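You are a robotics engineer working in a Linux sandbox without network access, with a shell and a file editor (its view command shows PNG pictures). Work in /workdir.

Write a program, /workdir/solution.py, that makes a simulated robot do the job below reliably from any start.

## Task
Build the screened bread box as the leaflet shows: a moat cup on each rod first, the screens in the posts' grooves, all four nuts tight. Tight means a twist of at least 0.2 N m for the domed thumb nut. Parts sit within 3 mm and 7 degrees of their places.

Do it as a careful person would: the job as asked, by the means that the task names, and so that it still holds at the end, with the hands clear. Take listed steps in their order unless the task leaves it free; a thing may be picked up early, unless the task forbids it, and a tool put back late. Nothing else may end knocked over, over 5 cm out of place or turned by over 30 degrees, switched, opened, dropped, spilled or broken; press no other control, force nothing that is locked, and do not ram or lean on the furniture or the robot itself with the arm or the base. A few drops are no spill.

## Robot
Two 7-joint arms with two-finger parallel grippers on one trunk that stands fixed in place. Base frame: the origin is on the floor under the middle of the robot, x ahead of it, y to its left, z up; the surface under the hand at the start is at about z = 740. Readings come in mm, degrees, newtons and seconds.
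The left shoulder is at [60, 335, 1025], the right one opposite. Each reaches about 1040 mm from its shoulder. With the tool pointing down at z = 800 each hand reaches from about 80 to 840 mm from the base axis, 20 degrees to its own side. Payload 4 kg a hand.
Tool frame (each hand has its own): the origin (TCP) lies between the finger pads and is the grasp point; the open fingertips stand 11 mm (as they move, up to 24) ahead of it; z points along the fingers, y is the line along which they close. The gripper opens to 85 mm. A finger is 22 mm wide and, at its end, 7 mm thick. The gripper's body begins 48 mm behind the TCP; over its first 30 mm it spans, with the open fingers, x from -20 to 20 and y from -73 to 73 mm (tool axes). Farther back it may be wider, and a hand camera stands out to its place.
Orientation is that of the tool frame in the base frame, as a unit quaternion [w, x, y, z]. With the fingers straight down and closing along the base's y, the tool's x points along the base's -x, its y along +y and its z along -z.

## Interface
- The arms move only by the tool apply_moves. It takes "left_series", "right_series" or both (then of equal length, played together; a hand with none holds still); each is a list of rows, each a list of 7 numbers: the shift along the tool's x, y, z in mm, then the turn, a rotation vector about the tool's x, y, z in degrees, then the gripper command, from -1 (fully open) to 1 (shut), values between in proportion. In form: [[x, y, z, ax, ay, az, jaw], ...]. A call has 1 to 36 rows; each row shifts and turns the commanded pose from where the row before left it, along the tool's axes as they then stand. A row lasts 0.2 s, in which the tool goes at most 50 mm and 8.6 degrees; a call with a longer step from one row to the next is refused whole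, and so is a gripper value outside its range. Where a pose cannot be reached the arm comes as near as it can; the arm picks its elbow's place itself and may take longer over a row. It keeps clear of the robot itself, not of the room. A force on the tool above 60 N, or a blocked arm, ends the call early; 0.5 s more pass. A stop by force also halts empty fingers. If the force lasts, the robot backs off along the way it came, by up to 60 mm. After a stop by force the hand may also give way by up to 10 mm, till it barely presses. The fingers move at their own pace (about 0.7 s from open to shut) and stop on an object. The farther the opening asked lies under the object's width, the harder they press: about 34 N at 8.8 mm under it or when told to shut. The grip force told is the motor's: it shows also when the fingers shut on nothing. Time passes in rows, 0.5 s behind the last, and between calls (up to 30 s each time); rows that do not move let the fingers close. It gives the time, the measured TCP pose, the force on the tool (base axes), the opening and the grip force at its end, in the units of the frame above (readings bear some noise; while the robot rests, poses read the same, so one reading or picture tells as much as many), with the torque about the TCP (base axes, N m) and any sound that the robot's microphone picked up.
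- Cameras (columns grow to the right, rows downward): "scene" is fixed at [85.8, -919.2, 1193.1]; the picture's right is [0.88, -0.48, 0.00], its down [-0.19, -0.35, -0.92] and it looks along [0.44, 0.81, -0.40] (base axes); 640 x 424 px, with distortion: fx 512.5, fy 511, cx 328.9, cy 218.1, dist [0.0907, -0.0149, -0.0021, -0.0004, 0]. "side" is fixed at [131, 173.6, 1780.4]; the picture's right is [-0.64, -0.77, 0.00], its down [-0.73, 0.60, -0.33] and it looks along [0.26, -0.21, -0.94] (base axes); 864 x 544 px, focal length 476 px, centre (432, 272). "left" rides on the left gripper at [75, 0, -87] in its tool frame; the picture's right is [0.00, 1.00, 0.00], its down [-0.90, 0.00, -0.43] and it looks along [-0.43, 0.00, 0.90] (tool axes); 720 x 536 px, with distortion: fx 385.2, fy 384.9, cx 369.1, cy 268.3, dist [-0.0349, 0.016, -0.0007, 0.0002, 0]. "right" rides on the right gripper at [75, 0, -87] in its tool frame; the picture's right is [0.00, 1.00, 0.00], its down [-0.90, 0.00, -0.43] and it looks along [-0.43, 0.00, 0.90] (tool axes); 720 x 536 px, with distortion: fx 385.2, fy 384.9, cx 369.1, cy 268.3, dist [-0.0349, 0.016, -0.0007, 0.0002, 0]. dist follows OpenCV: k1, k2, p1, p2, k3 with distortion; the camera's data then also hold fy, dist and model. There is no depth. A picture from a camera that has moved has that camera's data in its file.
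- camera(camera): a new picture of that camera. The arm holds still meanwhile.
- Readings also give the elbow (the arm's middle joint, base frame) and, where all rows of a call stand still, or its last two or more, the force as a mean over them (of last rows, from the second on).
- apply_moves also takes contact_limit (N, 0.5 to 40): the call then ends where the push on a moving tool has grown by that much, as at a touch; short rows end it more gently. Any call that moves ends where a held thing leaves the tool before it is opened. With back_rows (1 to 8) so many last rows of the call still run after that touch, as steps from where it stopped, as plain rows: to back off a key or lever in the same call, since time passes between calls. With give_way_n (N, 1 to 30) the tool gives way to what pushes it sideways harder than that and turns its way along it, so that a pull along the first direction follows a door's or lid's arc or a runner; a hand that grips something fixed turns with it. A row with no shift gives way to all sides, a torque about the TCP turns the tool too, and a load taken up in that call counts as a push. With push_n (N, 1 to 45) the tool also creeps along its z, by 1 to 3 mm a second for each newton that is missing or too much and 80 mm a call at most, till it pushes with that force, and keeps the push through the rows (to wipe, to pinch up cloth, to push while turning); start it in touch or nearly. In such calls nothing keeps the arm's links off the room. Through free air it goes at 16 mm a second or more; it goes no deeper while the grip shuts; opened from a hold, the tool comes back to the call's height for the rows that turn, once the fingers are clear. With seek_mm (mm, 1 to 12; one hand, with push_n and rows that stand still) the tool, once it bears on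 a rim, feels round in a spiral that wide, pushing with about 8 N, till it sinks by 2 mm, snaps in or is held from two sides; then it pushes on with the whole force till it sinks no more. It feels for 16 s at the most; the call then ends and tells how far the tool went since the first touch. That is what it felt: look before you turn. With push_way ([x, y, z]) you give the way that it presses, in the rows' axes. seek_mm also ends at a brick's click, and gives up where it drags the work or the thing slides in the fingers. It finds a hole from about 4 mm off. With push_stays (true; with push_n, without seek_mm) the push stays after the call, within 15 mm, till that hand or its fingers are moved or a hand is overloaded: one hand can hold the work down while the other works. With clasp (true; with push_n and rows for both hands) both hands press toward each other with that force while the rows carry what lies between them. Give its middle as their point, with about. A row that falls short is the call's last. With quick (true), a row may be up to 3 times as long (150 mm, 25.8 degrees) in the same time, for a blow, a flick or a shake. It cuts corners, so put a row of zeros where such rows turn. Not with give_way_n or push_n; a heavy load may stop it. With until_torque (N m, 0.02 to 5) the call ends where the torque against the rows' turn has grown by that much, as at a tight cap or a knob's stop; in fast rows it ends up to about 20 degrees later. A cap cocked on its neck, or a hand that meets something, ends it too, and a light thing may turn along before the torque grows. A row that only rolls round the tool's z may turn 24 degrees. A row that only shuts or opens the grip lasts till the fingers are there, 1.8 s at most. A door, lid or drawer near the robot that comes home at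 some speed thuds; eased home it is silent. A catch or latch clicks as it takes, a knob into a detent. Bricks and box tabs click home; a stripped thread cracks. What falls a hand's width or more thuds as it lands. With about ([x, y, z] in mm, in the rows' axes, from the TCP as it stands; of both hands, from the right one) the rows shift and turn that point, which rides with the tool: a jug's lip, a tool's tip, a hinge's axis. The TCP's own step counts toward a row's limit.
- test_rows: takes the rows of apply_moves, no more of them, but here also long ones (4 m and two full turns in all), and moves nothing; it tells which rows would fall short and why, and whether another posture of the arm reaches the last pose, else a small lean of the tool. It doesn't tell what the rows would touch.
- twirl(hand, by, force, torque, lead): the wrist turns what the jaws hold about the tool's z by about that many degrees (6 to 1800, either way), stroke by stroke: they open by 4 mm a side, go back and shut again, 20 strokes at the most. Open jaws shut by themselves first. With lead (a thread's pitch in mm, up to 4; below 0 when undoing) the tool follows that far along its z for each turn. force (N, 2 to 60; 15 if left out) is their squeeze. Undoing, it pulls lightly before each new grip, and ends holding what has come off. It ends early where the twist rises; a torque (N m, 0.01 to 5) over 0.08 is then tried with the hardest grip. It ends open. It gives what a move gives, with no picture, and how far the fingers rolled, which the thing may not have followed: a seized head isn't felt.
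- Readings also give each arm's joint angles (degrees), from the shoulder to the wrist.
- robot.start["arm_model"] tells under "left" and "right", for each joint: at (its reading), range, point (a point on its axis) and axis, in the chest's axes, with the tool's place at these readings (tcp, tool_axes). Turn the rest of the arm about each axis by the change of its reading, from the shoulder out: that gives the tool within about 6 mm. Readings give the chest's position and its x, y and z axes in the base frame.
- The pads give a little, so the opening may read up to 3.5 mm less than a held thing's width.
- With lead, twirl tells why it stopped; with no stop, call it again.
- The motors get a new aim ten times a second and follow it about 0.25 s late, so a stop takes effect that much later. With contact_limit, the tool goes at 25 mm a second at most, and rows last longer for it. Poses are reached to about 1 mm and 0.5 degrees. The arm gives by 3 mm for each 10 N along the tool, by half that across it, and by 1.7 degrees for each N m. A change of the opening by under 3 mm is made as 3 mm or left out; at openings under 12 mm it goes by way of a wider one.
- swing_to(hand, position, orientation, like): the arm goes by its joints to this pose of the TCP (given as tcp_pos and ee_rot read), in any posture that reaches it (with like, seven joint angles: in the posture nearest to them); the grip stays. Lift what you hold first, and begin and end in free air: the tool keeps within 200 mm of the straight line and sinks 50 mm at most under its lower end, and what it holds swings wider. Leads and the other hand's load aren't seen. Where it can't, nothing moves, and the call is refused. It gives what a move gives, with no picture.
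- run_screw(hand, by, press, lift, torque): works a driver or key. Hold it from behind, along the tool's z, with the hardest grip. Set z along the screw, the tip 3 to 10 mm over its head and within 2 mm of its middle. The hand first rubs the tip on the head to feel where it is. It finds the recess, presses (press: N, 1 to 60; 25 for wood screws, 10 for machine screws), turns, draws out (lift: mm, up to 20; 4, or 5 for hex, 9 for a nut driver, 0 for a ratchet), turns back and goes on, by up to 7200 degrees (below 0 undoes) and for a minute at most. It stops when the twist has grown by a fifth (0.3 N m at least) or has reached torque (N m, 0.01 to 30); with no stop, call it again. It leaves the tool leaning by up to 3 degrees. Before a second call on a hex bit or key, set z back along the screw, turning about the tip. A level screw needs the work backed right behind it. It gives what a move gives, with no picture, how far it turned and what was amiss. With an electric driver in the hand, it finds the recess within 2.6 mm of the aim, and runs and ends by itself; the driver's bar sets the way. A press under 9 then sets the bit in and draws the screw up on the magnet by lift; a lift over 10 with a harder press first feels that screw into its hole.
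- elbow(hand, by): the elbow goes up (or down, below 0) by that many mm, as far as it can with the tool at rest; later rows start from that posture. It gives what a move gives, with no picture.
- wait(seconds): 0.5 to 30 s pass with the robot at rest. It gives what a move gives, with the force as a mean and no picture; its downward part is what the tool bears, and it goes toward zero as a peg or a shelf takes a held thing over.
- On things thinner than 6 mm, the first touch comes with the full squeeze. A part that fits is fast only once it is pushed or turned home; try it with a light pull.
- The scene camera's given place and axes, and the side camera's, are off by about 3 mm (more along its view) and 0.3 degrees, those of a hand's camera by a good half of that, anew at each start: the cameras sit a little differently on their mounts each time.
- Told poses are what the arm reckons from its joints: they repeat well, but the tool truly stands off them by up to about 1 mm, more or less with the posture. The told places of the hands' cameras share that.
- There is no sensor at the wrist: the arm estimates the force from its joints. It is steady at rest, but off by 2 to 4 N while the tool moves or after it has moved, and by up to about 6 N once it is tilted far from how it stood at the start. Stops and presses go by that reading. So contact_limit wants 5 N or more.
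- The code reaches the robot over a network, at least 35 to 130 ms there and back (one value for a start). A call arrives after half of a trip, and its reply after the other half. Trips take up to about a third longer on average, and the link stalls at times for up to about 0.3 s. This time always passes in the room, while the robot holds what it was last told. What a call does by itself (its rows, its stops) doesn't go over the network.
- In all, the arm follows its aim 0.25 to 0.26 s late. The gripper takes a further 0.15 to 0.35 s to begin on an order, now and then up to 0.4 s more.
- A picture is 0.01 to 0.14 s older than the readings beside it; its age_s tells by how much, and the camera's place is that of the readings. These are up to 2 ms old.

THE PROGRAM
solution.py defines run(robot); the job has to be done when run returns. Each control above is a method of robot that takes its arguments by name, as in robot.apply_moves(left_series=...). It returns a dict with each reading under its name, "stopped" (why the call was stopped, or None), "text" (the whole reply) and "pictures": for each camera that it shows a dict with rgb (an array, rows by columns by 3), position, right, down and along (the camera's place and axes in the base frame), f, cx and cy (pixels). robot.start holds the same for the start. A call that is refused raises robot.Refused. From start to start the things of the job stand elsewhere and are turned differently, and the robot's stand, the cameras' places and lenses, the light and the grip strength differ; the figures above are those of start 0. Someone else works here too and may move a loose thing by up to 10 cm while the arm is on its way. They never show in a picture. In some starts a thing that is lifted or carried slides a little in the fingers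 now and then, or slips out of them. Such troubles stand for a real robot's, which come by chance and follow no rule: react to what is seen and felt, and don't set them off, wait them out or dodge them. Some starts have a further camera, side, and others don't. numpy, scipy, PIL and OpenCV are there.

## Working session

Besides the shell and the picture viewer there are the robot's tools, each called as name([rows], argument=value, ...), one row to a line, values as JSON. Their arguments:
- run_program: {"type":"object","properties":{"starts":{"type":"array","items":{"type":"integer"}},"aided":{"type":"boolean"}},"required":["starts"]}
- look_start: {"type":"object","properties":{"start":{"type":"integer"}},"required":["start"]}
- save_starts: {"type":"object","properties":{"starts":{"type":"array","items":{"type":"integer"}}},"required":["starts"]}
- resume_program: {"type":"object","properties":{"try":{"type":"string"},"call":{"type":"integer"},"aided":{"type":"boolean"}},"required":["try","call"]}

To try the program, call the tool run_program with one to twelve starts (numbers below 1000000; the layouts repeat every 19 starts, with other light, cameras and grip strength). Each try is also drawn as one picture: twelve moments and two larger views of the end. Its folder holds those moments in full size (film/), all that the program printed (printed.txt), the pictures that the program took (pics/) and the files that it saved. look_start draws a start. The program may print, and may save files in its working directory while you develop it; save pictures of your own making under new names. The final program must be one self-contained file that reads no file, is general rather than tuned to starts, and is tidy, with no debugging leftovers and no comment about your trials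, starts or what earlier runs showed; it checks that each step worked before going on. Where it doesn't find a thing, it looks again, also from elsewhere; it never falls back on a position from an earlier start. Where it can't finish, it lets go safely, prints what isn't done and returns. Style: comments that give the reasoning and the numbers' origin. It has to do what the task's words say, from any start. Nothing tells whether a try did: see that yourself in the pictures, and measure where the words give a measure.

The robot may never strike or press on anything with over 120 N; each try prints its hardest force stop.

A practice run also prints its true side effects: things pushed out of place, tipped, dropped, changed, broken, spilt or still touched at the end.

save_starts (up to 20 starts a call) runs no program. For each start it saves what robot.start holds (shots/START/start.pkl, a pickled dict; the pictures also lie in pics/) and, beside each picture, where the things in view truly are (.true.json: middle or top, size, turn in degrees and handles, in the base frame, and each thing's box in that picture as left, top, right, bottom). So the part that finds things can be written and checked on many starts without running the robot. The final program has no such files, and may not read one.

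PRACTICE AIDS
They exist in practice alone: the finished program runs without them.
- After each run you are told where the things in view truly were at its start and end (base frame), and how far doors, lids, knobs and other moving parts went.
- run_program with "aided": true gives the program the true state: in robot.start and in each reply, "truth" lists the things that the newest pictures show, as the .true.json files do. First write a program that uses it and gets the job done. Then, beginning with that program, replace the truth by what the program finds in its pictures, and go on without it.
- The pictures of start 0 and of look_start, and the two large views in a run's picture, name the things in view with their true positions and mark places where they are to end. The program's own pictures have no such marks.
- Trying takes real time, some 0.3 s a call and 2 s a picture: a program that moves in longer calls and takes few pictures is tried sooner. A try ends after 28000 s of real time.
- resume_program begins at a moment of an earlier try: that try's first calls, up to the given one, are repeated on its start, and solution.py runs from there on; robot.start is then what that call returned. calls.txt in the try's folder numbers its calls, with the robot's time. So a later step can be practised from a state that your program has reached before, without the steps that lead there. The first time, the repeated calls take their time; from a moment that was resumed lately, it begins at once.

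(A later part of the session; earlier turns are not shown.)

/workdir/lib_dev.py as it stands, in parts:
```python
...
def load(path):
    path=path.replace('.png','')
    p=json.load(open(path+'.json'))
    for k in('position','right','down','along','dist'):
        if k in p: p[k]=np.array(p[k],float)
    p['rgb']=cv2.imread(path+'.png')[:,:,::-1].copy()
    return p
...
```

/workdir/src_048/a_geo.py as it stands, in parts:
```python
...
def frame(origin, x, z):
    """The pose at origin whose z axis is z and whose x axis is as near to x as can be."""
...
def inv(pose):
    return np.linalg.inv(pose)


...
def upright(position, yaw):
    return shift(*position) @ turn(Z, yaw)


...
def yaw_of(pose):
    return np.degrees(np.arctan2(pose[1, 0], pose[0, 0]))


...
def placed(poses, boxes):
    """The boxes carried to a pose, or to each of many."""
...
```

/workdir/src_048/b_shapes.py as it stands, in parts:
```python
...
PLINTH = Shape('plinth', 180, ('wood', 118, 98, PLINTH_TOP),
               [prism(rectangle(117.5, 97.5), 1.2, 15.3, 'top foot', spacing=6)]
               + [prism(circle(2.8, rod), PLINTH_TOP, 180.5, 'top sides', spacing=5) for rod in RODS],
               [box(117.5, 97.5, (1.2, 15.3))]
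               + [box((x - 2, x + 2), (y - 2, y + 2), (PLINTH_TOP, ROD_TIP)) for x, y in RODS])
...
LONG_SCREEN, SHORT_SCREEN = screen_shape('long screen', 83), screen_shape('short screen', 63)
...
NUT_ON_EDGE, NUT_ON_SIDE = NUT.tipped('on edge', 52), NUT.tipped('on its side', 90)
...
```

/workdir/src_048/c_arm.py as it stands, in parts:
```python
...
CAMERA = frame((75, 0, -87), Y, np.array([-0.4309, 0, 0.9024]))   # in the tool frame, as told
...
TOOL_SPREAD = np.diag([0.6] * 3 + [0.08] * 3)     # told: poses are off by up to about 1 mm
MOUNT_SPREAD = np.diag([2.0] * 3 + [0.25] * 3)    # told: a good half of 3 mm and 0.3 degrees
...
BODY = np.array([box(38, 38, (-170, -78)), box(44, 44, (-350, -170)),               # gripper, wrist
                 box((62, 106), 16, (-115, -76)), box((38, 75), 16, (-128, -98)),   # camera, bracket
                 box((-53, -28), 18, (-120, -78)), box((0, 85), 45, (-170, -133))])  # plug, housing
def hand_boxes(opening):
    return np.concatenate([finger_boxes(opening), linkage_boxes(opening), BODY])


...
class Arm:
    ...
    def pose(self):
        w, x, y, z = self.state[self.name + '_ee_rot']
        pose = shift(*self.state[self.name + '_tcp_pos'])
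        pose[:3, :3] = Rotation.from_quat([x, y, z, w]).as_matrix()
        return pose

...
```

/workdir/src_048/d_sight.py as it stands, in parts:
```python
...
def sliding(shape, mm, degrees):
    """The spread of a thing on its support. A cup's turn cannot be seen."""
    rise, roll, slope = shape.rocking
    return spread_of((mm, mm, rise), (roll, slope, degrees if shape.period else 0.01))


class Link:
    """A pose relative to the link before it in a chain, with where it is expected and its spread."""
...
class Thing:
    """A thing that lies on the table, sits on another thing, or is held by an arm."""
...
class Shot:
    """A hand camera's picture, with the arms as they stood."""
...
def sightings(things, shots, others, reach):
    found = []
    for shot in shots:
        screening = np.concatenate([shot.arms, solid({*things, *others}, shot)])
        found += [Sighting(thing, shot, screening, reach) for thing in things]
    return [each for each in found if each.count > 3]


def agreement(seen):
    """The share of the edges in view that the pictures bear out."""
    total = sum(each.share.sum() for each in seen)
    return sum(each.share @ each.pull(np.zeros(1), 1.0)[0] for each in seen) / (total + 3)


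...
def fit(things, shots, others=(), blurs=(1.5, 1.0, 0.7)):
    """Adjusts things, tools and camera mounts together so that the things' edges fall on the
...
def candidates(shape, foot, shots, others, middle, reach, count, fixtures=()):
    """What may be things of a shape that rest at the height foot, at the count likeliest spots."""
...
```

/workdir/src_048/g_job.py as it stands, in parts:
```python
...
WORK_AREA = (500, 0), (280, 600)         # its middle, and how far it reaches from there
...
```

run_program(starts=[88,89,90,91,92,93,94,95,96,97])

```text
start 88: the program ran to its end; ended at 2507 s after 1204 calls; force stops 0; side effects: none; picture: runs/048_start88/film.png
truly, at the start (base frame, mm): bread box plinth middle [662.0, -1.0, 831.0], turned -90.0 degrees; rimmed floor board middle [718.0, 251.0, 768.0], turned -92.0 degrees; green roof board middle [694.0, -249.0, 769.0], turned -89.0 degrees; moat cup middle [508.0, -96.0, 756.0], turned 138.0 degrees; grooved post middle [577.0, -153.0, 792.0], turned -82.0 degrees; moat cup middle [495.0, -185.0, 756.0], turned -78.0 degrees; grooved post middle [568.0, -231.0, 792.0], turned 78.0 degrees; moat cup middle [510.0, -312.0, 756.0], turned -107.0 degrees; grooved post middle [570.0, -300.0, 792.0], turned 5.0 degrees; moat cup middle [499.0, -396.0, 756.0], turned 101.0 degrees; grooved post middle [591.0, -386.0, 792.0], turned 162.0 degrees; long fly screen middle [577.0, 266.0, 798.0], turned -83.0 degrees; long fly screen middle [543.0, 262.0, 798.0], turned -83.0 degrees; short fly screen middle [510.0, 258.0, 798.0], turned -83.0 degrees; short fly screen middle [476.0, 253.0, 798.0], turned -83.0 degrees; domed thumb nut middle [464.0, 108.0, 750.0], turned 168.0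 degrees
truly, at the end (base frame, mm): bread box plinth middle [662.0, -1.0, 831.0], turned -90.0 degrees; rimmed floor board middle [663.0, -2.0, 794.0], turned -90.0 degrees; green roof board middle [662.0, -2.0, 908.0], turned -90.0 degrees; moat cup middle [731.0, 89.0, 772.0], turned 133.0 degrees; grooved post middle [732.0, 89.0, 848.0], turned -179.0 degrees; moat cup middle [733.0, -91.0, 772.0], turned -80.0 degrees; grooved post middle [593.0, -92.0, 848.0], turned 1.0 degrees; moat cup middle [593.0, -92.0, 772.0], turned -107.0 degrees; grooved post middle [733.0, -90.0, 848.0], turned 90.0 degrees; moat cup middle [592.0, 88.0, 772.0], turned 101.0 degrees; grooved post middle [592.0, 88.0, 848.0], turned -89.0 degrees; long fly screen middle [592.0, -2.0, 848.0], turned -90.0 degrees; long fly screen middle [733.0, -1.0, 848.0], turned -89.0 degrees; short fly screen middle [663.0, 88.0, 848.0], turned 0.0 degrees; short fly screen middle [663.0, -91.0, 848.0], turned -180.0 degrees; domed thumb nut middle [733.0, -91.0, 919.0], turned 147.0 degrees
The bread box is built.

start 89: the program ran to its end; ended at 2235 s after 939 calls; force stops 0; side effects: none; picture: runs/048_start89/film.png
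truly, at the start (base frame, mm): bread box plinth middle [546.0, 1.0, 831.0], turned -88.0 degrees; rimmed floor board middle [588.0, 293.0, 768.0], turned -83.0 degrees; green roof board middle [556.0, -250.0, 769.0], turned -86.0 degrees; moat cup middle [360.0, -140.0, 756.0], turned 10.0 degrees; grooved post middle [383.0, -55.0, 792.0], turned -86.0 degrees; moat cup middle [323.0, -234.0, 756.0], turned -58.0 degrees; grooved post middle [431.0, -255.0, 792.0], turned 80.0 degrees; moat cup middle [343.0, -319.0, 756.0], turned -89.0 degrees; grooved post middle [405.0, -311.0, 792.0], turned 9.0 degrees; moat cup middle [543.0, -425.0, 756.0], turned 56.0 degrees; grooved post middle [471.0, -409.0, 792.0], turned 154.0 degrees; long fly screen middle [413.0, 300.0, 798.0], turned -92.0 degrees; long fly screen middle [379.0, 301.0, 798.0], turned -92.0 degrees; short fly screen middle [345.0, 302.0, 798.0], turned -92.0 degrees; short fly screen middle [311.0, 303.0, 798.0], turned -92.0 degrees; domed thumb nut middle [409.0, 147.0, 750.0], turned -86.0 degrees
truly, at the end (base frame, mm): bread box plinth middle [548.0, 2.0, 831.0], turned -89.0 degrees; rimmed floor board middle [549.0, 2.0, 794.0], turned -89.0 degrees; green roof board middle [549.0, 3.0, 908.0], turned -89.0 degrees; moat cup middle [479.0, -88.0, 772.0], turned -51.0 degrees; grooved post middle [477.0, 92.0, 848.0], turned -90.0 degrees; moat cup middle [478.0, 92.0, 772.0], turned -66.0 degrees; grooved post middle [479.0, -88.0, 848.0], turned 1.0 degrees; moat cup middle [618.0, 93.0, 772.0], turned -87.0 degrees; grooved post middle [619.0, -87.0, 848.0], turned 89.0 degrees; moat cup middle [619.0, -88.0, 772.0], turned 45.0 degrees; grooved post middle [617.0, 93.0, 848.0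], turned 179.0 degrees; long fly screen middle [477.0, 2.0, 848.0], turned -89.0 degrees; long fly screen middle [617.0, 3.0, 848.0], turned -89.0 degrees; short fly screen middle [549.0, -88.0, 848.0], turned -179.0 degrees; short fly screen middle [546.0, 93.0, 848.0], turned -180.0 degrees; domed thumb nut middle [479.0, -89.0, 925.0], turned -90.0 degrees
Trouble: the left hand did not arrive: stopped in row 4 (left hand): the held thing left the tool; the commanded pose is now the measured one.
Trouble: the right hand did not arrive: stopped in row 4 (right hand): the held thing left the tool; the commanded pose is now the measured one.
Trouble: the right hand did not arrive: stopped in row 4 (right hand): the held thing left the tool; the commanded pose is now the measured one.
Trouble: there is no way for a nut on its side to its seat.
Trouble: there is no way for a nut on its side to its seat.
Trouble: there is no way for a nut on its side to its seat.
Trouble: there is no way for a nut on its side to its seat.
Trouble: there is no way for a nut on its side to its seat.
Trouble: there is no way for a nut on its side to its seat.
Trouble: there is no way for a nut on its side to its seat.
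Trouble: there is no way for a nut on its side to its seat.
Trouble: there is no way for a nut on its side to its seat.
Not done: 1 x nut to fit, 4 x nut to tighten.

start 90: the program ran to its end; ended at 2556 s after 1164 calls; force stops 0; side effects: none; picture: runs/048_start90/film.png
truly, at the start (base frame, mm): bread box plinth middle [556.0, -53.0, 831.0], turned 166.0 degrees; rimmed floor board middle [555.0, 203.0, 768.0], turned -91.0 degrees; green roof board middle [566.0, -349.0, 769.0], turned -77.0 degrees; moat cup middle [317.0, -115.0, 756.0], turned -84.0 degrees; grooved post middle [387.0, -144.0, 792.0], turned -63.0 degrees; moat cup middle [356.0, -285.0, 756.0], turned -75.0 degrees; grooved post middle [358.0, -199.0, 792.0], turned 117.0 degrees; moat cup middle [342.0, -406.0, 756.0], turned -100.0 degrees; grooved post middle [381.0, -344.0, 792.0], turned -10.0 degrees; moat cup middle [340.0, -480.0, 756.0], turned -17.0 degrees; grooved post middle [425.0, -296.0, 792.0], turned -158.0 degrees; long fly screen middle [416.0, 260.0, 798.0], turned -80.0 degrees; long fly screen middle [383.0, 255.0, 798.0], turned -80.0 degrees; short fly screen middle [349.0, 249.0, 798.0], turned -80.0 degrees; short fly screen middle [316.0, 243.0, 798.0], turned -80.0 degrees; domed thumb nut middle [369.0, -12.0, 750.0], turned 159.0 degrees
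truly, at the end (base frame, mm): bread box plinth middle [558.0, -49.0, 831.0], turned 165.0 degrees; rimmed floor board middle [558.0, -49.0, 794.0], turned -15.0 degrees; green roof board middle [558.0, -50.0, 908.0], turned 165.0 degrees; moat cup middle [489.0, 41.0, 772.0], turned -69.0 degrees; grooved post middle [489.0, 42.0, 848.0], turned -104.0 degrees; moat cup middle [453.0, -93.0, 772.0], turned -174.0 degrees; grooved post middle [663.0, -5.0, 848.0], turned 162.0 degrees; moat cup middle [663.0, -5.0, 772.0], turned -128.0 degrees; grooved post middle [627.0, -140.0, 848.0], turned 76.0 degrees; moat cup middle [627.0, -141.0, 772.0], turned -10.0 degrees; grooved post middle [454.0, -94.0, 848.0], turned -14.0 degrees; long fly screen middle [575.0, 18.0, 848.0], turned -15.0 degrees; long fly screen middle [540.0, -116.0, 848.0], turned 165.0 degrees; short fly screen middle [645.0, -73.0, 848.0], turned -104.0 degrees; short fly screen middle [471.0, -26.0, 848.0], turned -104.0 degrees; domed thumb nut middle [453.0, -94.0, 919.0], turned 142.0 degrees
The bread box is built.

start 91: the program ran to its end; ended at 2496 s after 1114 calls; force stops 0; side effects: none; picture: runs/048_start91/film.png
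truly, at the start (base frame, mm): bread box plinth middle [510.0, 10.0, 831.0], turned -76.0 degrees; rimmed floor board middle [542.0, 303.0, 768.0], turned -84.0 degrees; green roof board middle [517.0, -280.0, 769.0], turned -99.0 degrees; moat cup middle [263.0, -150.0, 756.0], turned -99.0 degrees; grooved post middle [312.0, -85.0, 792.0], turned -108.0 degrees; moat cup middle [311.0, -233.0, 756.0], turned -69.0 degrees; grooved post middle [379.0, -179.0, 792.0], turned 85.0 degrees; moat cup middle [311.0, -313.0, 756.0], turned -75.0 degrees; grooved post middle [369.0, -293.0, 792.0], turned -14.0 degrees; moat cup middle [362.0, -458.0, 756.0], turned -93.0 degrees; grooved post middle [351.0, -383.0, 792.0], turned -171.0 degrees; long fly screen middle [391.0, 298.0, 798.0], turned -91.0 degrees; long fly screen middle [357.0, 299.0, 798.0], turned -91.0 degrees; short fly screen middle [323.0, 299.0, 798.0], turned -91.0 degrees; short fly screen middle [289.0, 300.0, 798.0], turned -91.0 degrees; domed thumb nut middle [268.0, 185.0, 750.0], turned 53.0 degrees
truly, at the end (base frame, mm): bread box plinth middle [512.0, 10.0, 831.0], turned -77.0 degrees; rimmed floor board middle [512.0, 10.0, 794.0], turned -77.0 degrees; green roof board middle [512.0, 10.0, 908.0], turned -77.0 degrees; moat cup middle [423.0, 81.0, 772.0], turned -116.0 degrees; grooved post middle [423.0, 82.0, 848.0], turned -76.0 degrees; moat cup middle [601.0, -62.0, 772.0], turned -58.0 degrees; grooved post middle [602.0, -61.0, 848.0], turned 103.0 degrees; moat cup middle [466.0, -94.0, 772.0], turned -51.0 degrees; grooved post middle [465.0, -93.0, 848.0], turned 14.0 degrees; moat cup middle [560.0, 114.0, 772.0], turned -99.0 degrees; grooved post middle [559.0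, 114.0, 848.0], turned -169.0 degrees; long fly screen middle [581.0, 27.0, 848.0], turned -76.0 degrees; long fly screen middle [444.0, -5.0, 848.0], turned -77.0 degrees; short fly screen middle [491.0, 98.0, 848.0], turned -167.0 degrees; short fly screen middle [533.0, -77.0, 848.0], turned -167.0 degrees; domed thumb nut middle [424.0, 81.0, 919.0], turned 39.0 degrees
The bread box is built.

start 92: the program ran to its end; ended at 1599 s after 640 calls; force stops 0; side effects: none; picture: runs/048_start92/film.png
truly, at the start (base frame, mm): bread box plinth middle [600.0, -98.0, 831.0], turned 2.0 degrees; rimmed floor board middle [633.0, 162.0, 768.0], turned -95.0 degrees; green roof board middle [609.0, -372.0, 769.0], turned -103.0 degrees; moat cup middle [384.0, -162.0, 756.0], turned 144.0 degrees; grooved post middle [424.0, -279.0, 792.0], turned -56.0 degrees; moat cup middle [368.0, -257.0, 756.0], turned -95.0 degrees; grooved post middle [440.0, -228.0, 792.0], turned 84.0 degrees; moat cup middle [413.0, -355.0, 756.0], turned -65.0 degrees; grooved post middle [445.0, -414.0, 792.0], turned -3.0 degrees; moat cup middle [415.0, -476.0, 756.0], turned -83.0 degrees; grooved post middle [405.0, -414.0, 792.0], turned -167.0 degrees; long fly screen middle [487.0, 197.0, 798.0], turned -103.0 degrees; long fly screen middle [454.0, 205.0, 798.0], turned -103.0 degrees; short fly screen middle [421.0, 212.0, 798.0], turned -103.0 degrees; short fly screen middle [388.0, 220.0, 798.0], turned -103.0 degrees; domed thumb nut middle [393.0, 96.0, 750.0], turned 146.0 degrees
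truly, at the end (base frame, mm): bread box plinth middle [611.0, -92.0, 831.0], turned -1.0 degrees; rimmed floor board middle [611.0, -92.0, 794.0], turned 180.0 degrees; green roof board middle [609.0, -372.0, 769.0], turned -103.0 degrees; moat cup middle [522.0, -21.0, 772.0], turned 144.0 degrees; grooved post middle [522.0, -21.0, 848.0], turned -90.0 degrees; moat cup middle [702.0, -23.0, 772.0], turned -97.0 degrees; grooved post middle [521.0, -161.0, 848.0], turned 0.0 degrees; moat cup middle [521.0, -161.0, 772.0], turned -112.0 degrees; grooved post middle [701.0, -22.0, 848.0], turned 179.0 degrees; moat cup middle [701.0, -163.0, 772.0], turned -84.0 degrees; grooved post middle [701.0, -162.0, 848.0], turned 90.0 degrees; long fly screen middle [470.0, 162.0, 798.0], turned -92.0 degrees; long fly screen middle [448.0, 160.0, 798.0], turned -92.0 degrees; short fly screen middle [408.0, 169.0, 798.0], turned -92.0 degrees; short fly screen middle [374.0, 168.0, 798.0], turned -91.0 degrees; domed thumb nut middle [393.0, 91.0, 750.0], turned 140.0 degrees
Trouble: the long screen is not where it was.
Trouble: there is no way for a long screen to its seat.
Trouble: there is no way for a long screen to its seat.
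Trouble: there is no way for a long screen to its seat.
Trouble: there is no way for a long screen to its seat.
Trouble: there is no way for a long screen to its seat.
Trouble: there is no way for a long screen to its seat.
Trouble: there is no way for a long screen to its seat.
Trouble: there is no way for a long screen to its seat.
Trouble: there is no way for a long screen to its seat.
Not done: 2 x long screen to fit, 2 x short screen to fit, 1 x roof to fit, 4 x nut to fit, 4 x nut to tighten.

start 93: the program ran to its end; ended at 2913 s after 1238 calls; force stops 0; side effects: none; picture: runs/048_start93/film.png
truly, at the start (base frame, mm): bread box plinth middle [601.0, 3.0, 831.0], turned -86.0 degrees; rimmed floor board middle [646.0, 287.0, 768.0], turned -88.0 degrees; green roof board middle [606.0, -270.0, 769.0], turned -100.0 degrees; moat cup middle [430.0, -71.0, 756.0], turned 45.0 degrees; grooved post middle [453.0, -186.0, 792.0], turned -100.0 degrees; moat cup middle [389.0, -215.0, 756.0], turned -78.0 degrees; grooved post middle [455.0, -254.0, 792.0], turned 58.0 degrees; moat cup middle [378.0, -295.0, 756.0], turned -88.0 degrees; grooved post middle [462.0, -306.0, 792.0], turned -6.0 degrees; moat cup middle [428.0, -426.0, 756.0], turned -67.0 degrees; grooved post middle [455.0, -355.0, 792.0], turned -165.0 degrees; long fly screen middle [479.0, 285.0, 798.0], turned -80.0 degrees; long fly screen middle [445.0, 279.0, 798.0], turned -80.0 degrees; short fly screen middle [412.0, 273.0, 798.0], turned -80.0 degrees; short fly screen middle [378.0, 267.0, 798.0], turned -80.0 degrees; domed thumb nut middle [369.0, 125.0, 750.0], turned 48.0 degrees
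truly, at the end (base frame, mm): bread box plinth middle [603.0, 3.0, 831.0], turned -87.0 degrees; rimmed floor board middle [603.0, 2.0, 794.0], turned -87.0 degrees; green roof board middle [603.0, 3.0, 908.0], turned -87.0 degrees; moat cup middle [668.0, 97.0, 772.0], turned 42.0 degrees; grooved post middle [529.0, 89.0, 848.0], turned -87.0 degrees; moat cup middle [537.0, -90.0, 772.0], turned -49.0 degrees; grooved post middle [677.0, -83.0, 848.0], turned 93.0 degrees; moat cup middle [529.0, 89.0, 772.0], turned -116.0 degrees; grooved post middle [538.0, -90.0, 848.0], turned 4.0 degrees; moat cup middle [677.0, -83.0, 772.0], turned -63.0 degrees; grooved post middle [668.0, 96.0, 848.0], turned -178.0 degrees; long fly screen middle [533.0, -1.0, 848.0], turned -87.0 degrees; long fly screen middle [672.0, 6.0, 848.0], turned -87.0 degrees; short fly screen middle [598.0, 92.0, 848.0], turned 3.0 degrees; short fly screen middle [608.0, -86.0, 848.0], turned -177.0 degrees; domed thumb nut middle [528.0, 89.0, 919.0], turned 33.0 degrees
Trouble: the fingers shut to 0.0 mm on the cup.
Trouble: the left hand did not arrive: stopped in row 4 (left hand): the held thing left the tool; the commanded pose is now the measured one.
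Trouble: a fallen post is no longer where it was.
Trouble: the fallen post is not where it was.
The bread box is built.

start 94: the program ran to its end; ended at 2791 s after 1270 calls; force stops 0; side effects: none; picture: runs/048_start94/film.png
truly, at the start (base frame, mm): bread box plinth middle [434.0, -51.0, 831.0], turned -91.0 degrees; rimmed floor board middle [540.0, 225.0, 768.0], turned -104.0 degrees; green roof board middle [501.0, -318.0, 769.0], turned -81.0 degrees; moat cup middle [284.0, -215.0, 756.0], turned -93.0 degrees; grooved post middle [357.0, -206.0, 792.0], turned -101.0 degrees; moat cup middle [268.0, -289.0, 756.0], turned -93.0 degrees; grooved post middle [360.0, -261.0, 792.0], turned 81.0 degrees; moat cup middle [288.0, -376.0, 756.0], turned -104.0 degrees; grooved post middle [320.0, -305.0, 792.0], turned -2.0 degrees; moat cup middle [265.0, -498.0, 756.0], turned 5.0 degrees; grooved post middle [347.0, -413.0, 792.0], turned 170.0 degrees; long fly screen middle [394.0, 261.0, 798.0], turned -92.0 degrees; long fly screen middle [360.0, 262.0, 798.0], turned -92.0 degrees; short fly screen middle [326.0, 264.0, 798.0], turned -92.0 degrees; short fly screen middle [292.0, 265.0, 798.0], turned -92.0 degrees; domed thumb nut middle [294.0, 374.0, 750.0], turned -14.0 degrees
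truly, at the end (base frame, mm): bread box plinth middle [436.0, -55.0, 831.0], turned -94.0 degrees; rimmed floor board middle [436.0, -55.0, 794.0], turned -94.0 degrees; green roof board middle [436.0, -54.0, 908.0], turned -94.0 degrees; moat cup middle [361.0, -140.0, 772.0], turned -44.0 degrees; grooved post middle [372.0, 40.0, 848.0], turned -94.0 degrees; moat cup middle [512.0, 30.0, 772.0], turned -99.0 degrees; grooved post middle [500.0, -149.0, 848.0], turned 86.0 degrees; moat cup middle [372.0, 40.0, 772.0], turned -88.0 degrees; grooved post middle [361.0, -139.0, 848.0], turned -4.0 degrees; moat cup middle [499.0, -149.0, 772.0], turned 17.0 degrees; grooved post middle [512.0, 30.0, 848.0], turned 176.0 degrees; long fly screen middle [367.0, -50.0, 848.0], turned -94.0 degrees; long fly screen middle [506.0, -59.0, 848.0], turned -94.0 degrees; short fly screen middle [431.0, -144.0, 848.0], turned 176.0 degrees; short fly screen middle [443.0, 35.0, 848.0], turned 176.0 degrees; domed thumb nut middle [360.0, -140.0, 919.0], turned -5.0 degrees
Trouble: the nut is not where it was.
The bread box is built.

start 95: the program ran to its end; ended at 2614 s after 1184 calls; force stops 0; side effects: none; picture: runs/048_start95/film.png
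truly, at the start (base frame, mm): bread box plinth middle [510.0, -40.0, 831.0], turned -90.0 degrees; rimmed floor board middle [541.0, 231.0, 768.0], turned -94.0 degrees; green roof board middle [501.0, -295.0, 769.0], turned -81.0 degrees; moat cup middle [293.0, -211.0, 756.0], turned -91.0 degrees; grooved post middle [371.0, -141.0, 792.0], turned -62.0 degrees; moat cup middle [285.0, -281.0, 756.0], turned -95.0 degrees; grooved post middle [354.0, -276.0, 792.0], turned 65.0 degrees; moat cup middle [300.0, -391.0, 756.0], turned -90.0 degrees; grooved post middle [315.0, -335.0, 792.0], turned 7.0 degrees; moat cup middle [355.0, -477.0, 756.0], turned 70.0 degrees; grooved post middle [504.0, -446.0, 792.0], turned -178.0 degrees; long fly screen middle [383.0, 245.0, 798.0], turned -105.0 degrees; long fly screen middle [350.0, 254.0, 798.0], turned -105.0 degrees; short fly screen middle [317.0, 263.0, 798.0], turned -105.0 degrees; short fly screen middle [284.0, 271.0, 798.0], turned -105.0 degrees; domed thumb nut middle [348.0, -10.0, 750.0], turned -51.0 degrees
truly, at the end (base frame, mm): bread box plinth middle [511.0, -40.0, 831.0], turned -91.0 degrees; rimmed floor board middle [511.0, -41.0, 794.0], turned -91.0 degrees; green roof board middle [510.0, -40.0, 908.0], turned -91.0 degrees; moat cup middle [443.0, 50.0, 772.0], turned -124.0 degrees; grooved post middle [440.0, -130.0, 848.0], turned -1.0 degrees; moat cup middle [581.0, 48.0, 772.0], turned -80.0 degrees; grooved post middle [579.0, -131.0, 848.0], turned 89.0 degrees; moat cup middle [440.0, -129.0, 772.0], turned -96.0 degrees; grooved post middle [442.0, 51.0, 848.0], turned -91.0 degrees; moat cup middle [579.0, -132.0, 772.0], turned 71.0 degrees; grooved post middle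 [582.0, 48.0, 848.0], turned 178.0 degrees; long fly screen middle [580.0, -42.0, 848.0], turned -91.0 degrees; long fly screen middle [440.0, -39.0, 848.0], turned -91.0 degrees; short fly screen middle [509.0, -130.0, 848.0], turned 179.0 degrees; short fly screen middle [511.0, 49.0, 848.0], turned 179.0 degrees; domed thumb nut middle [442.0, 51.0, 919.0], turned -77.0 degrees
Trouble: the right hand did not arrive: stopped in row 5 (right hand): the held thing left the tool; the commanded pose is now the measured one.
Trouble: the nut is not where it was.
The bread box is built.

start 96: the program ran to its end; ended at 2552 s after 1150 calls; force stops 0; side effects: none; picture: runs/048_start96/film.png
truly, at the start (base frame, mm): bread box plinth middle [503.0, -88.0, 831.0], turned -100.0 degrees; rimmed floor board middle [516.0, 186.0, 768.0], turned -88.0 degrees; green roof board middle [528.0, -383.0, 769.0], turned -104.0 degrees; moat cup middle [279.0, -257.0, 756.0], turned -101.0 degrees; grooved post middle [274.0, -175.0, 792.0], turned -64.0 degrees; moat cup middle [266.0, -343.0, 756.0], turned -91.0 degrees; grooved post middle [390.0, -279.0, 792.0], turned 71.0 degrees; moat cup middle [304.0, -418.0, 756.0], turned -94.0 degrees; grooved post middle [368.0, -345.0, 792.0], turned 3.0 degrees; moat cup middle [280.0, -526.0, 756.0], turned -54.0 degrees; grooved post middle [391.0, -507.0, 792.0], turned 178.0 degrees; long fly screen middle [373.0, 201.0, 798.0], turned -94.0 degrees; long fly screen middle [339.0, 203.0, 798.0], turned -94.0 degrees; short fly screen middle [305.0, 205.0, 798.0], turned -94.0 degrees; short fly screen middle [271.0, 207.0, 798.0], turned -94.0 degrees; domed thumb nut middle [266.0, -27.0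, 750.0], turned 69.0 degrees
truly, at the end (base frame, mm): bread box plinth middle [506.0, -89.0, 831.0], turned -103.0 degrees; rimmed floor board middle [506.0, -89.0, 794.0], turned -103.0 degrees; green roof board middle [506.0, -88.0, 908.0], turned -102.0 degrees; moat cup middle [419.0, -161.0, 772.0], turned -112.0 degrees; grooved post middle [457.0, 15.0, 848.0], turned -103.0 degrees; moat cup middle [458.0, 15.0, 772.0], turned -78.0 degrees; grooved post middle [555.0, -191.0, 848.0], turned 78.0 degrees; moat cup middle [594.0, -16.0, 772.0], turned -119.0 degrees; grooved post middle [418.0, -161.0, 848.0], turned -12.0 degrees; moat cup middle [555.0, -191.0, 772.0], turned -51.0 degrees; grooved post middle [594.0, -16.0, 848.0], turned 167.0 degrees; long fly screen middle [574.0, -103.0, 848.0], turned -103.0 degrees; long fly screen middle [438.0, -72.0, 848.0], turned -103.0 degrees; short fly screen middle [525.0, 0.0, 848.0], turned 167.0 degrees; short fly screen middle [486.0, -176.0, 848.0], turned 167.0 degrees; domed thumb nut middle [418.0, -161.0, 919.0], turned 58.0 degrees
The bread box is built.

start 97: the program ran to its end; ended at 2621 s after 1206 calls; force stops 0; side effects: none; picture: runs/048_start97/film.png
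truly, at the start (base frame, mm): bread box plinth middle [536.0, -7.0, 831.0], turned -91.0 degrees; rimmed floor board middle [578.0, 238.0, 768.0], turned -87.0 degrees; green roof board middle [555.0, -268.0, 769.0], turned -93.0 degrees; moat cup middle [321.0, -106.0, 756.0], turned -65.0 degrees; grooved post middle [419.0, -192.0, 792.0], turned -112.0 degrees; moat cup middle [355.0, -196.0, 756.0], turned -62.0 degrees; grooved post middle [414.0, -233.0, 792.0], turned 94.0 degrees; moat cup middle [331.0, -298.0, 756.0], turned -117.0 degrees; grooved post middle [434.0, -310.0, 792.0], turned 8.0 degrees; moat cup middle [340.0, -426.0, 756.0], turned -66.0 degrees; grooved post middle [400.0, -356.0, 792.0], turned 172.0 degrees; long fly screen middle [423.0, 339.0, 798.0], turned -57.0 degrees; long fly screen middle [395.0, 320.0, 798.0], turned -57.0 degrees; short fly screen middle [366.0, 302.0, 798.0], turned -57.0 degrees; short fly screen middle [338.0, 283.0, 798.0], turned -57.0 degrees; domed thumb nut middle [382.0, 70.0, 750.0], turned 30.0 degrees
truly, at the end (base frame, mm): bread box plinth middle [537.0, -7.0, 831.0], turned -91.0 degrees; rimmed floor board middle [538.0, -7.0, 794.0], turned -91.0 degrees; green roof board middle [538.0, -6.0, 908.0], turned -91.0 degrees; moat cup middle [465.0, -96.0, 772.0], turned -174.0 degrees; grooved post middle [469.0, 85.0, 848.0], turned -92.0 degrees; moat cup middle [609.0, 82.0, 772.0], turned -55.0 degrees; grooved post middle [466.0, -95.0, 848.0], turned -2.0 degrees; moat cup middle [605.0, -99.0, 772.0], turned -116.0 degrees; grooved post middle [606.0, -98.0, 848.0], turned 87.0 degrees; moat cup middle [470.0, 85.0, 772.0], turned -37.0 degrees; grooved post middle [609.0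, 82.0, 848.0], turned 179.0 degrees; long fly screen middle [467.0, -5.0, 848.0], turned -91.0 degrees; long fly screen middle [607.0, -8.0, 848.0], turned -91.0 degrees; short fly screen middle [540.0, 83.0, 848.0], turned -1.0 degrees; short fly screen middle [536.0, -96.0, 848.0], turned 179.0 degrees; domed thumb nut middle [466.0, -95.0, 919.0], turned 35.0 degrees
Trouble: the left hand did not arrive: stopped in row 7 (left hand): the held thing left the tool; the commanded pose is now the measured one.
Trouble: there is no way for a cup upside down to its seat.
Trouble: there is no way for a cup upside down to its seat.
The bread box is built.
```

```bash
cd /workdir; md5sum solution.py; ls runs/048_start92 runs/048_start92/pics | head -30; ls runs/048_start92/pics | wc -l; head -c 900 runs/048_start92/calls.txt; echo; cat runs/048_start92/pics/$(ls runs/048_start92/pics | grep json | sed -n 8p)
```

```text
105f83fc6a6104aeaafef1269313c161  solution.py
runs/048_start92:
calls.txt
film
film.png
pics
printed.txt
solution.py

runs/048_start92/pics:
000_left.json
000_left.png
000_right.json
000_right.png
000_scene.json
000_scene.png
000_side.json
000_side.png
010_left.json
010_left.png
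012_left.json
012_left.png
015_left.json
015_left.png
017_left.json
017_left.png
020_left.json
020_left.png
022_left.json
022_left.png
028_right.json
514
1 2.4 s apply_moves
2 3.8 s apply_moves
3 12.4 s swing_to
4 20.4 s swing_to
5 27.9 s swing_to
6 28.7 s apply_moves
7 28.8 s camera
8 31.5 s apply_moves
9 31.6 s camera
10 35.1 s apply_moves
11 35.2 s camera
12 38.2 s apply_moves
13 38.3 s camera
14 40.4 s apply_moves
15 40.5 s camera
16 43.3 s apply_moves
17 43.4 s camera
18 48.5 s swing_to
19 56.0 s swing_to
20 56.7 s apply_moves
21 56.8 s camera
22 58.9 s apply_moves
23 59.0 s camera
24 61.8 s apply_moves
25 61.9 s camera
26 64.8 s apply_moves
27 64.9 s camera
28 67.7 s apply_moves
29 67.8 s camera
30 70.5 s apply_moves
31 70.6 s camera
32 106.4 s swing_to
33 111.2 s swing_to
34 113.1 s apply_moves
35 113.1 s camera
36 114.8 s apply_moves
37 117.2 s apply_moves
38 118.3 s apply_moves
39 119.7 s apply_moves
40 121.7 s apply_moves
41 121.7 s camera
42 124.2 s apply_moves
43 129.7 s swing_to
44 129.8 s camera
45 129.9 s camera
46 132.3 s 
{"position": [559.5, 58.9, 1162.0], "right": [-0.1716, -0.9851, 0.004], "down": [-0.9851, 0.1717, 0.0117], "along": [-0.0122, -0.002, -0.9999], "f": 385.2, "cx": 369.1, "cy": 268.3, "fy": 384.9, "dist": [-0.0349, 0.016, -0.0007, 0.0002, 0], "model": "radial", "age_s": 0.04}
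```

View /workdir/runs/048_start92/film.png

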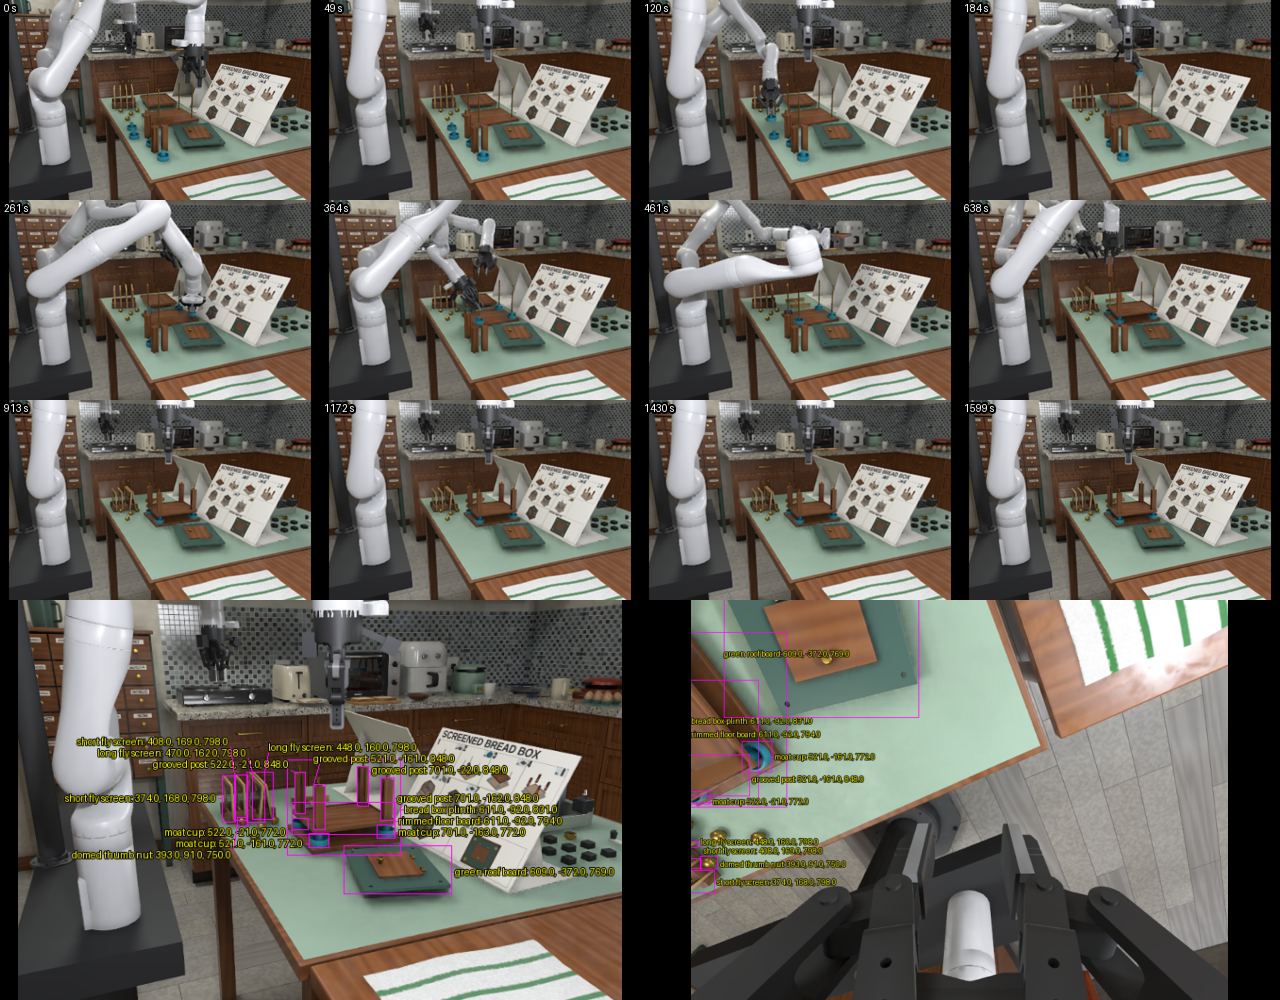

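```bash
cd /workdir; ls runs/048_start92/pics/*.png | sed 's#.*/##; s/.png//' | sort -n | tr '\n' ' ' | cut -c1-3000 | tail -c 1900; echo; awk '{printf "%s:%s:%s ", $1,$2,substr($4,1,3)}' runs/048_start92/calls.txt | tr ' ' '\n' | sed -n 330,400p | tr '\n' ' '
```

```text
ight 179_right 180_left 182_right 183_left 185_right 186_left 189_right 190_left 195_right 196_left 202_left 214_left 218_right 220_left 221_right 229_right 233_left 235_left 236_right 244_left 247_left 248_right 251_left 252_right 254_left 255_right 258_left 259_right 262_left 263_right 267_left 268_right 277_left 278_right 283_right 289_right 292_right 293_left 295_right 296_left 298_right 299_left 303_right 304_left 306_right 307_left 310_right 311_left 316_right 317_left 323_right 329_right 333_right 334_left 336_right 337_left 339_right 340_left 343_right 344_left 349_right 350_left 356_right 362_right 365_right 366_left 368_right 369_left 372_right 373_left 376_right 377_left 380_right 381_left 386_right 387_left 391_right 397_right 401_right 402_left 404_right 405_left 408_right 409_left 411_right 412_left 415_right 416_left 422_right 423_left 428_right 435_left 437_left 440_left 442_left 444_left 446_left 450_right 452_right 454_right 456_right 458_right 460_right 465_left 467_left 469_left 471_left 473_left 475_left 479_right 481_right 483_right 485_right 487_right 490_right 494_left 496_left 498_left 501_left 503_left 505_left 509_right 511_right 513_right 515_right 517_right 519_right 524_left 526_left 528_left 530_left 532_left 534_left 538_right 540_right 542_right 544_right 546_right 548_right 553_left 555_left 557_left 559_left 561_left 563_left 567_right 569_right 571_right 573_right 575_right 577_right 582_left 584_left 586_left 588_left 590_left 592_left 596_right 598_right 600_right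 602_right 604_right 606_right 611_left 613_left 615_left 617_left 619_left 621_left 625_right 627_right 629_right 631_right 633_right 635_right 640_left 642_left 644_left 646_left 648_left 650_left 654_right 656_right 658_right 660_right 662_right 664_right 669_left 671_left 673_left 675_left 677_left 679_left 683_right 685_right 687_right 689_right 691_right 693_right 

330:707.0:app 331:707.1:cam 332:707.2:cam 333:718.4:app 334:718.5:cam 335:718.5:cam 336:721.4:app 337:723.4:app 338:723.4:cam 339:723.5:cam 340:725.5:app 341:726.6:app 342:729.9:app 343:730.7:app 344:730.8:cam 345:730.8:cam 346:737.3:swi 347:742.0:swi 348:743.1:app 349:743.2:cam 350:744.2:app 351:747.4:app 352:748.5:app 353:749.9:app 354:752.6:app 355:752.7:cam 356:757.6:app 357:763.5:swi 358:763.6:cam 359:763.7:cam 360:768.1:app 361:768.1:cam 362:768.2:cam 363:772.4:app 364:773.8:app 365:773.8:cam 366:773.9:cam 367:786.1:app 368:786.2:cam 369:786.3:cam 370:789.1:app 371:791.0:app 372:791.1:cam 373:791.2:cam 374:793.1:app 375:794.3:app 376:797.3:app 377:798.1:app 378:798.2:cam 379:798.2:cam 380:806.1:swi 381:808.5:swi 382:815.1:swi 383:816.1:app 384:816.1:cam 385:817.3:app 386:819.6:app 387:821.0:app 388:827.6:swi 389:836.4:swi 390:837.1:app 391:837.2:cam 392:839.3:app 393:839.4:cam 394:842.2:app 395:842.3:cam 396:845.3:app 397:845.3:cam 398:848.1:app 399:848.1:cam 400:851.7:app 
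```

```bash
cd /workdir; python - <<'E'
import cv2,numpy as np
d='runs/048_start92/pics/'
ims=[cv2.resize(cv2.imread(d+n+'.png'),None,fx=.85,fy=.85) for n in('428_right','435_left','440_left','446_left')]
cv2.imwrite('v1.png',np.vstack([np.hstack(ims[:2]),np.hstack(ims[2:])]))
import glob
d='runs/048_start89/pics/'
fs=sorted(glob.glob(d+'*.png'),key=lambda f:int(f.split('/')[-1].split('_')[0]))[-12:]
print([f.split('/')[-1] for f in fs])
ims=[cv2.resize(cv2.imread(fs[k]),None,fx=.85,fy=.85) for k in(0,1,4,5)]
cv2.imwrite('v2.png',np.vstack([np.hstack(ims[:2]),np.hstack(ims[2:])]))
E
```

```text
['975_left.png', '977_left.png', '979_left.png', '981_left.png', '983_left.png', '985_left.png', '989_right.png', '991_right.png', '993_right.png', '995_right.png', '997_right.png', '999_right.png']
```

View /workdir/v1.png

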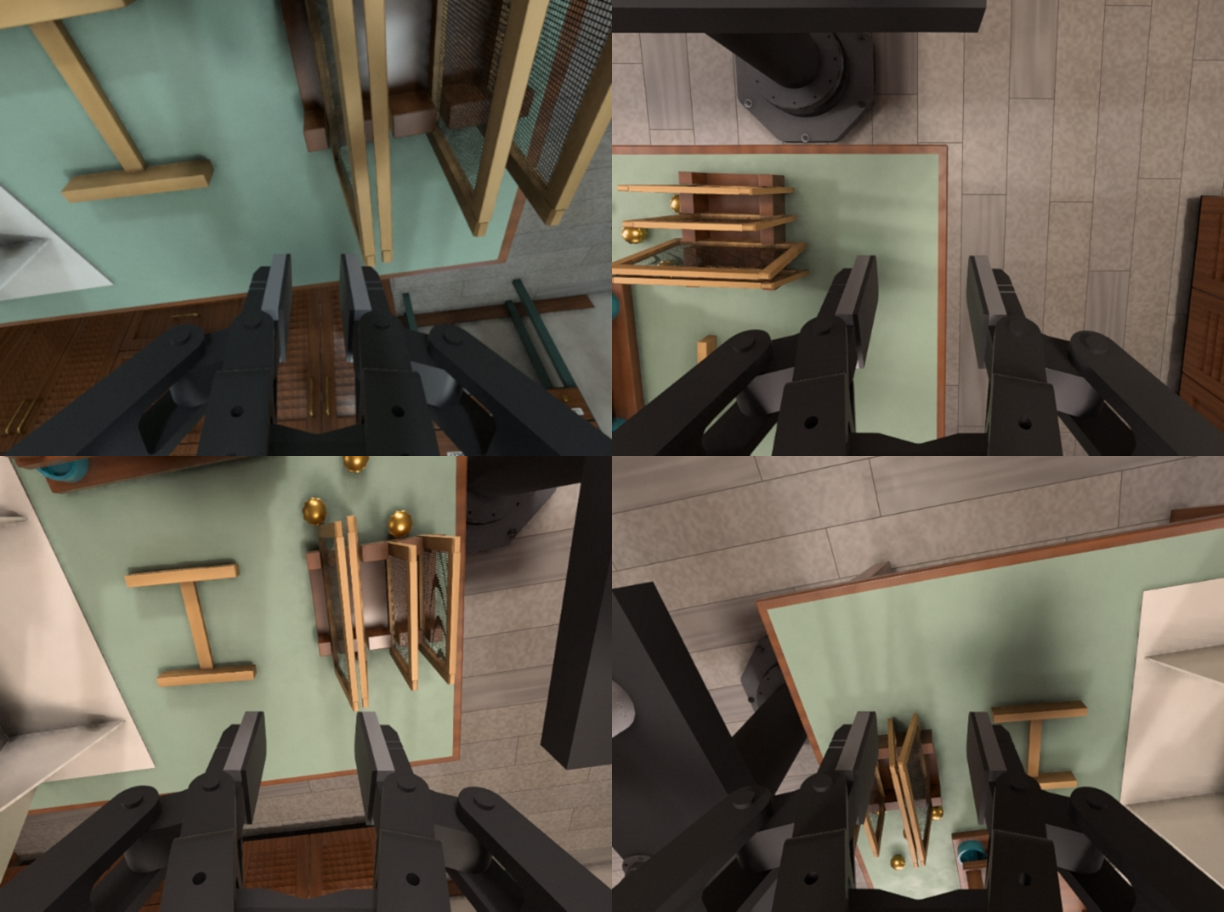

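View /workdir/v2.png

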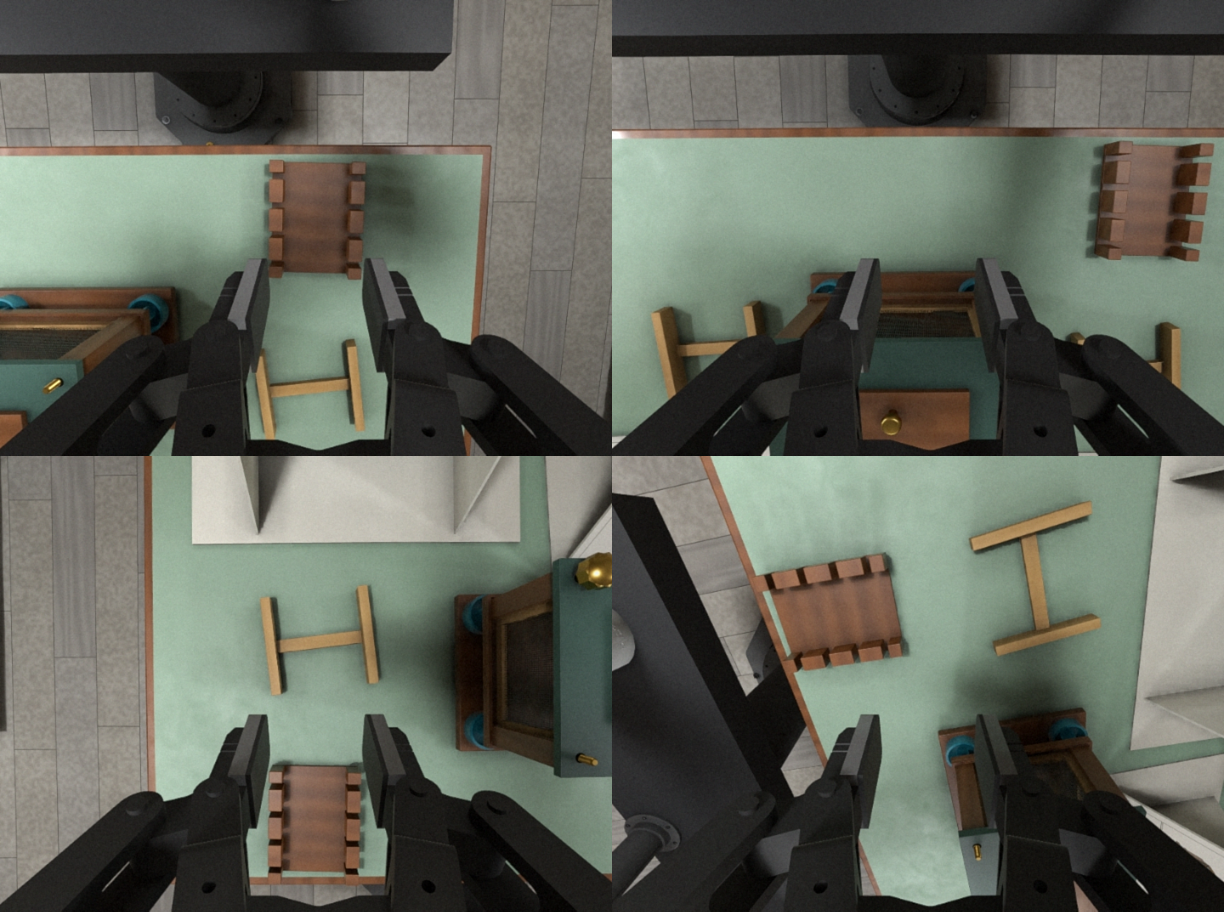

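```bash
cd /workdir; cat > plain.py <<'E'
"""Shots from the pictures of a run that has no log"""
from dev import *
def pics(run): return [f for f in sorted(glob.glob(f'/workdir/runs/{run}/pics/*.png'),key=lambda f:int(f.split('/')[-1].split('_')[0])) if '/000_' not in f]
MOUNTS={c:Link(CAMERA,MOUNT_SPREAD) for c in('left','right')}
def shot_of(f,opening=60):
    p=json.load(open(f[:-3]+'json')); s=Shot.__new__(Shot); s.focal=np.array([p['f'],p['fy']]); s.centre=np.array([p['cx'],p['cy']]); s.distortion=p['dist']
    tool=frame(p['position'],p['right'],p['along'])@inv(CAMERA)
    s.tools={}; s.links=[Link(tool,TOOL_SPREAD),MOUNTS['left' if 'left' in f[-10:] else 'right']]; s.arms=placed(tool,hand_boxes(opening)[:-len(BODY)]); s.rgb=cv2.imread(f)[:,:,::-1].copy()
    s.light=cv2.GaussianBlur((s.rgb.astype(np.float32)/255)**2.2,(0,0),0.6); s.file=f; return s
E
cat > t.py <<'E'
from plain import *
F=pics('048_start92'); shots=[shot_of(f,85) for f in F[:12]]
T=[Thing(s,upright((x,y,746),-103),sliding(s,3,2)) for s,x,y in((LONG_SCREEN,487,197),(LONG_SCREEN,454,205),(SHORT_SCREEN,421,212),(SHORT_SCREEN,388,220))]
fit(T,shots,blurs=(3,2,1.5,1))
out=[]
for f in F[12:]:
    n=int(f.split('/')[-1].split('_')[0])
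    if n>436: break
    s=shot_of(f,30); seen=sightings(T,[s],[],3); c=sum(e.count for e in seen)
    if c>120: out.append(f"{n}{f.split('_')[-1][0]}:{c}:{agreement(seen):.2f}")
print(*out)
F=pics('048_start89'); shots=[shot_of(f,50) for f in F[-12:]]
pl=Thing(PLINTH,upright((548,2,740),-89),sliding(PLINTH,2,1)); fit([pl],shots,blurs=(3,2,1))
for foot in (740,756):
    c=sorted([c for c in candidates(NUT_ON_SIDE,foot,shots,[pl],*WORK_AREA,6)],key=lambda c:-c.score)[:3]
    print(foot,[(round(x.score,1),round(x.match,2),x.thing.pose[:3,3].round().tolist(),round(yaw_of(x.thing.pose))) for x in c])
cv2.imwrite('v1.png',np.vstack([np.hstack([cv2.resize(cv2.imread(F[-12:][k]),None,fx=.6,fy=.6) for k in r]) for r in((2,3,6),(7,8,9),(10,11,11))]))
E
python t.py
```

```text
58r:499:0.40 61r:498:0.40 64r:498:0.40 69r:498:0.39 74r:497:0.40 93r:787:0.31 96r:788:0.32 100r:787:0.32 104r:788:0.31 110r:787:0.32 122r:831:0.30 126r:196:0.31 129r:152:0.27 132r:131:0.27 142r:158:0.34 158r:639:0.18 169r:244:0.08 175r:422:0.34 218r:641:0.38 221r:800:0.40 229r:676:0.40 248r:153:0.17 252r:152:0.18 255r:153:0.18 259r:153:0.18 263r:153:0.22 268r:153:0.08 278r:153:0.10 289r:605:0.04 333r:445:0.11 336r:397:0.10 339r:335:0.10 349r:286:0.11 428r:611:0.11 435l:794:0.17
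740 [(np.float64(3.8), np.float64(0.22), [643.0, 238.0, 741.0], -86), (np.float64(3.7), np.float64(0.21), [546.0, 225.0, 740.0], -82), (np.float64(2.9), np.float64(0.2), [531.0, 343.0, 739.0], -75)]
756 [(np.float64(2.7), np.float64(0.21), [586.0, 261.0, 756.0], 7), (np.float64(1.9), np.float64(0.21), [586.0, 261.0, 756.0], -172), (np.float64(1.6), np.float64(0.2), [588.0, 265.0, 756.0], 11)]
```

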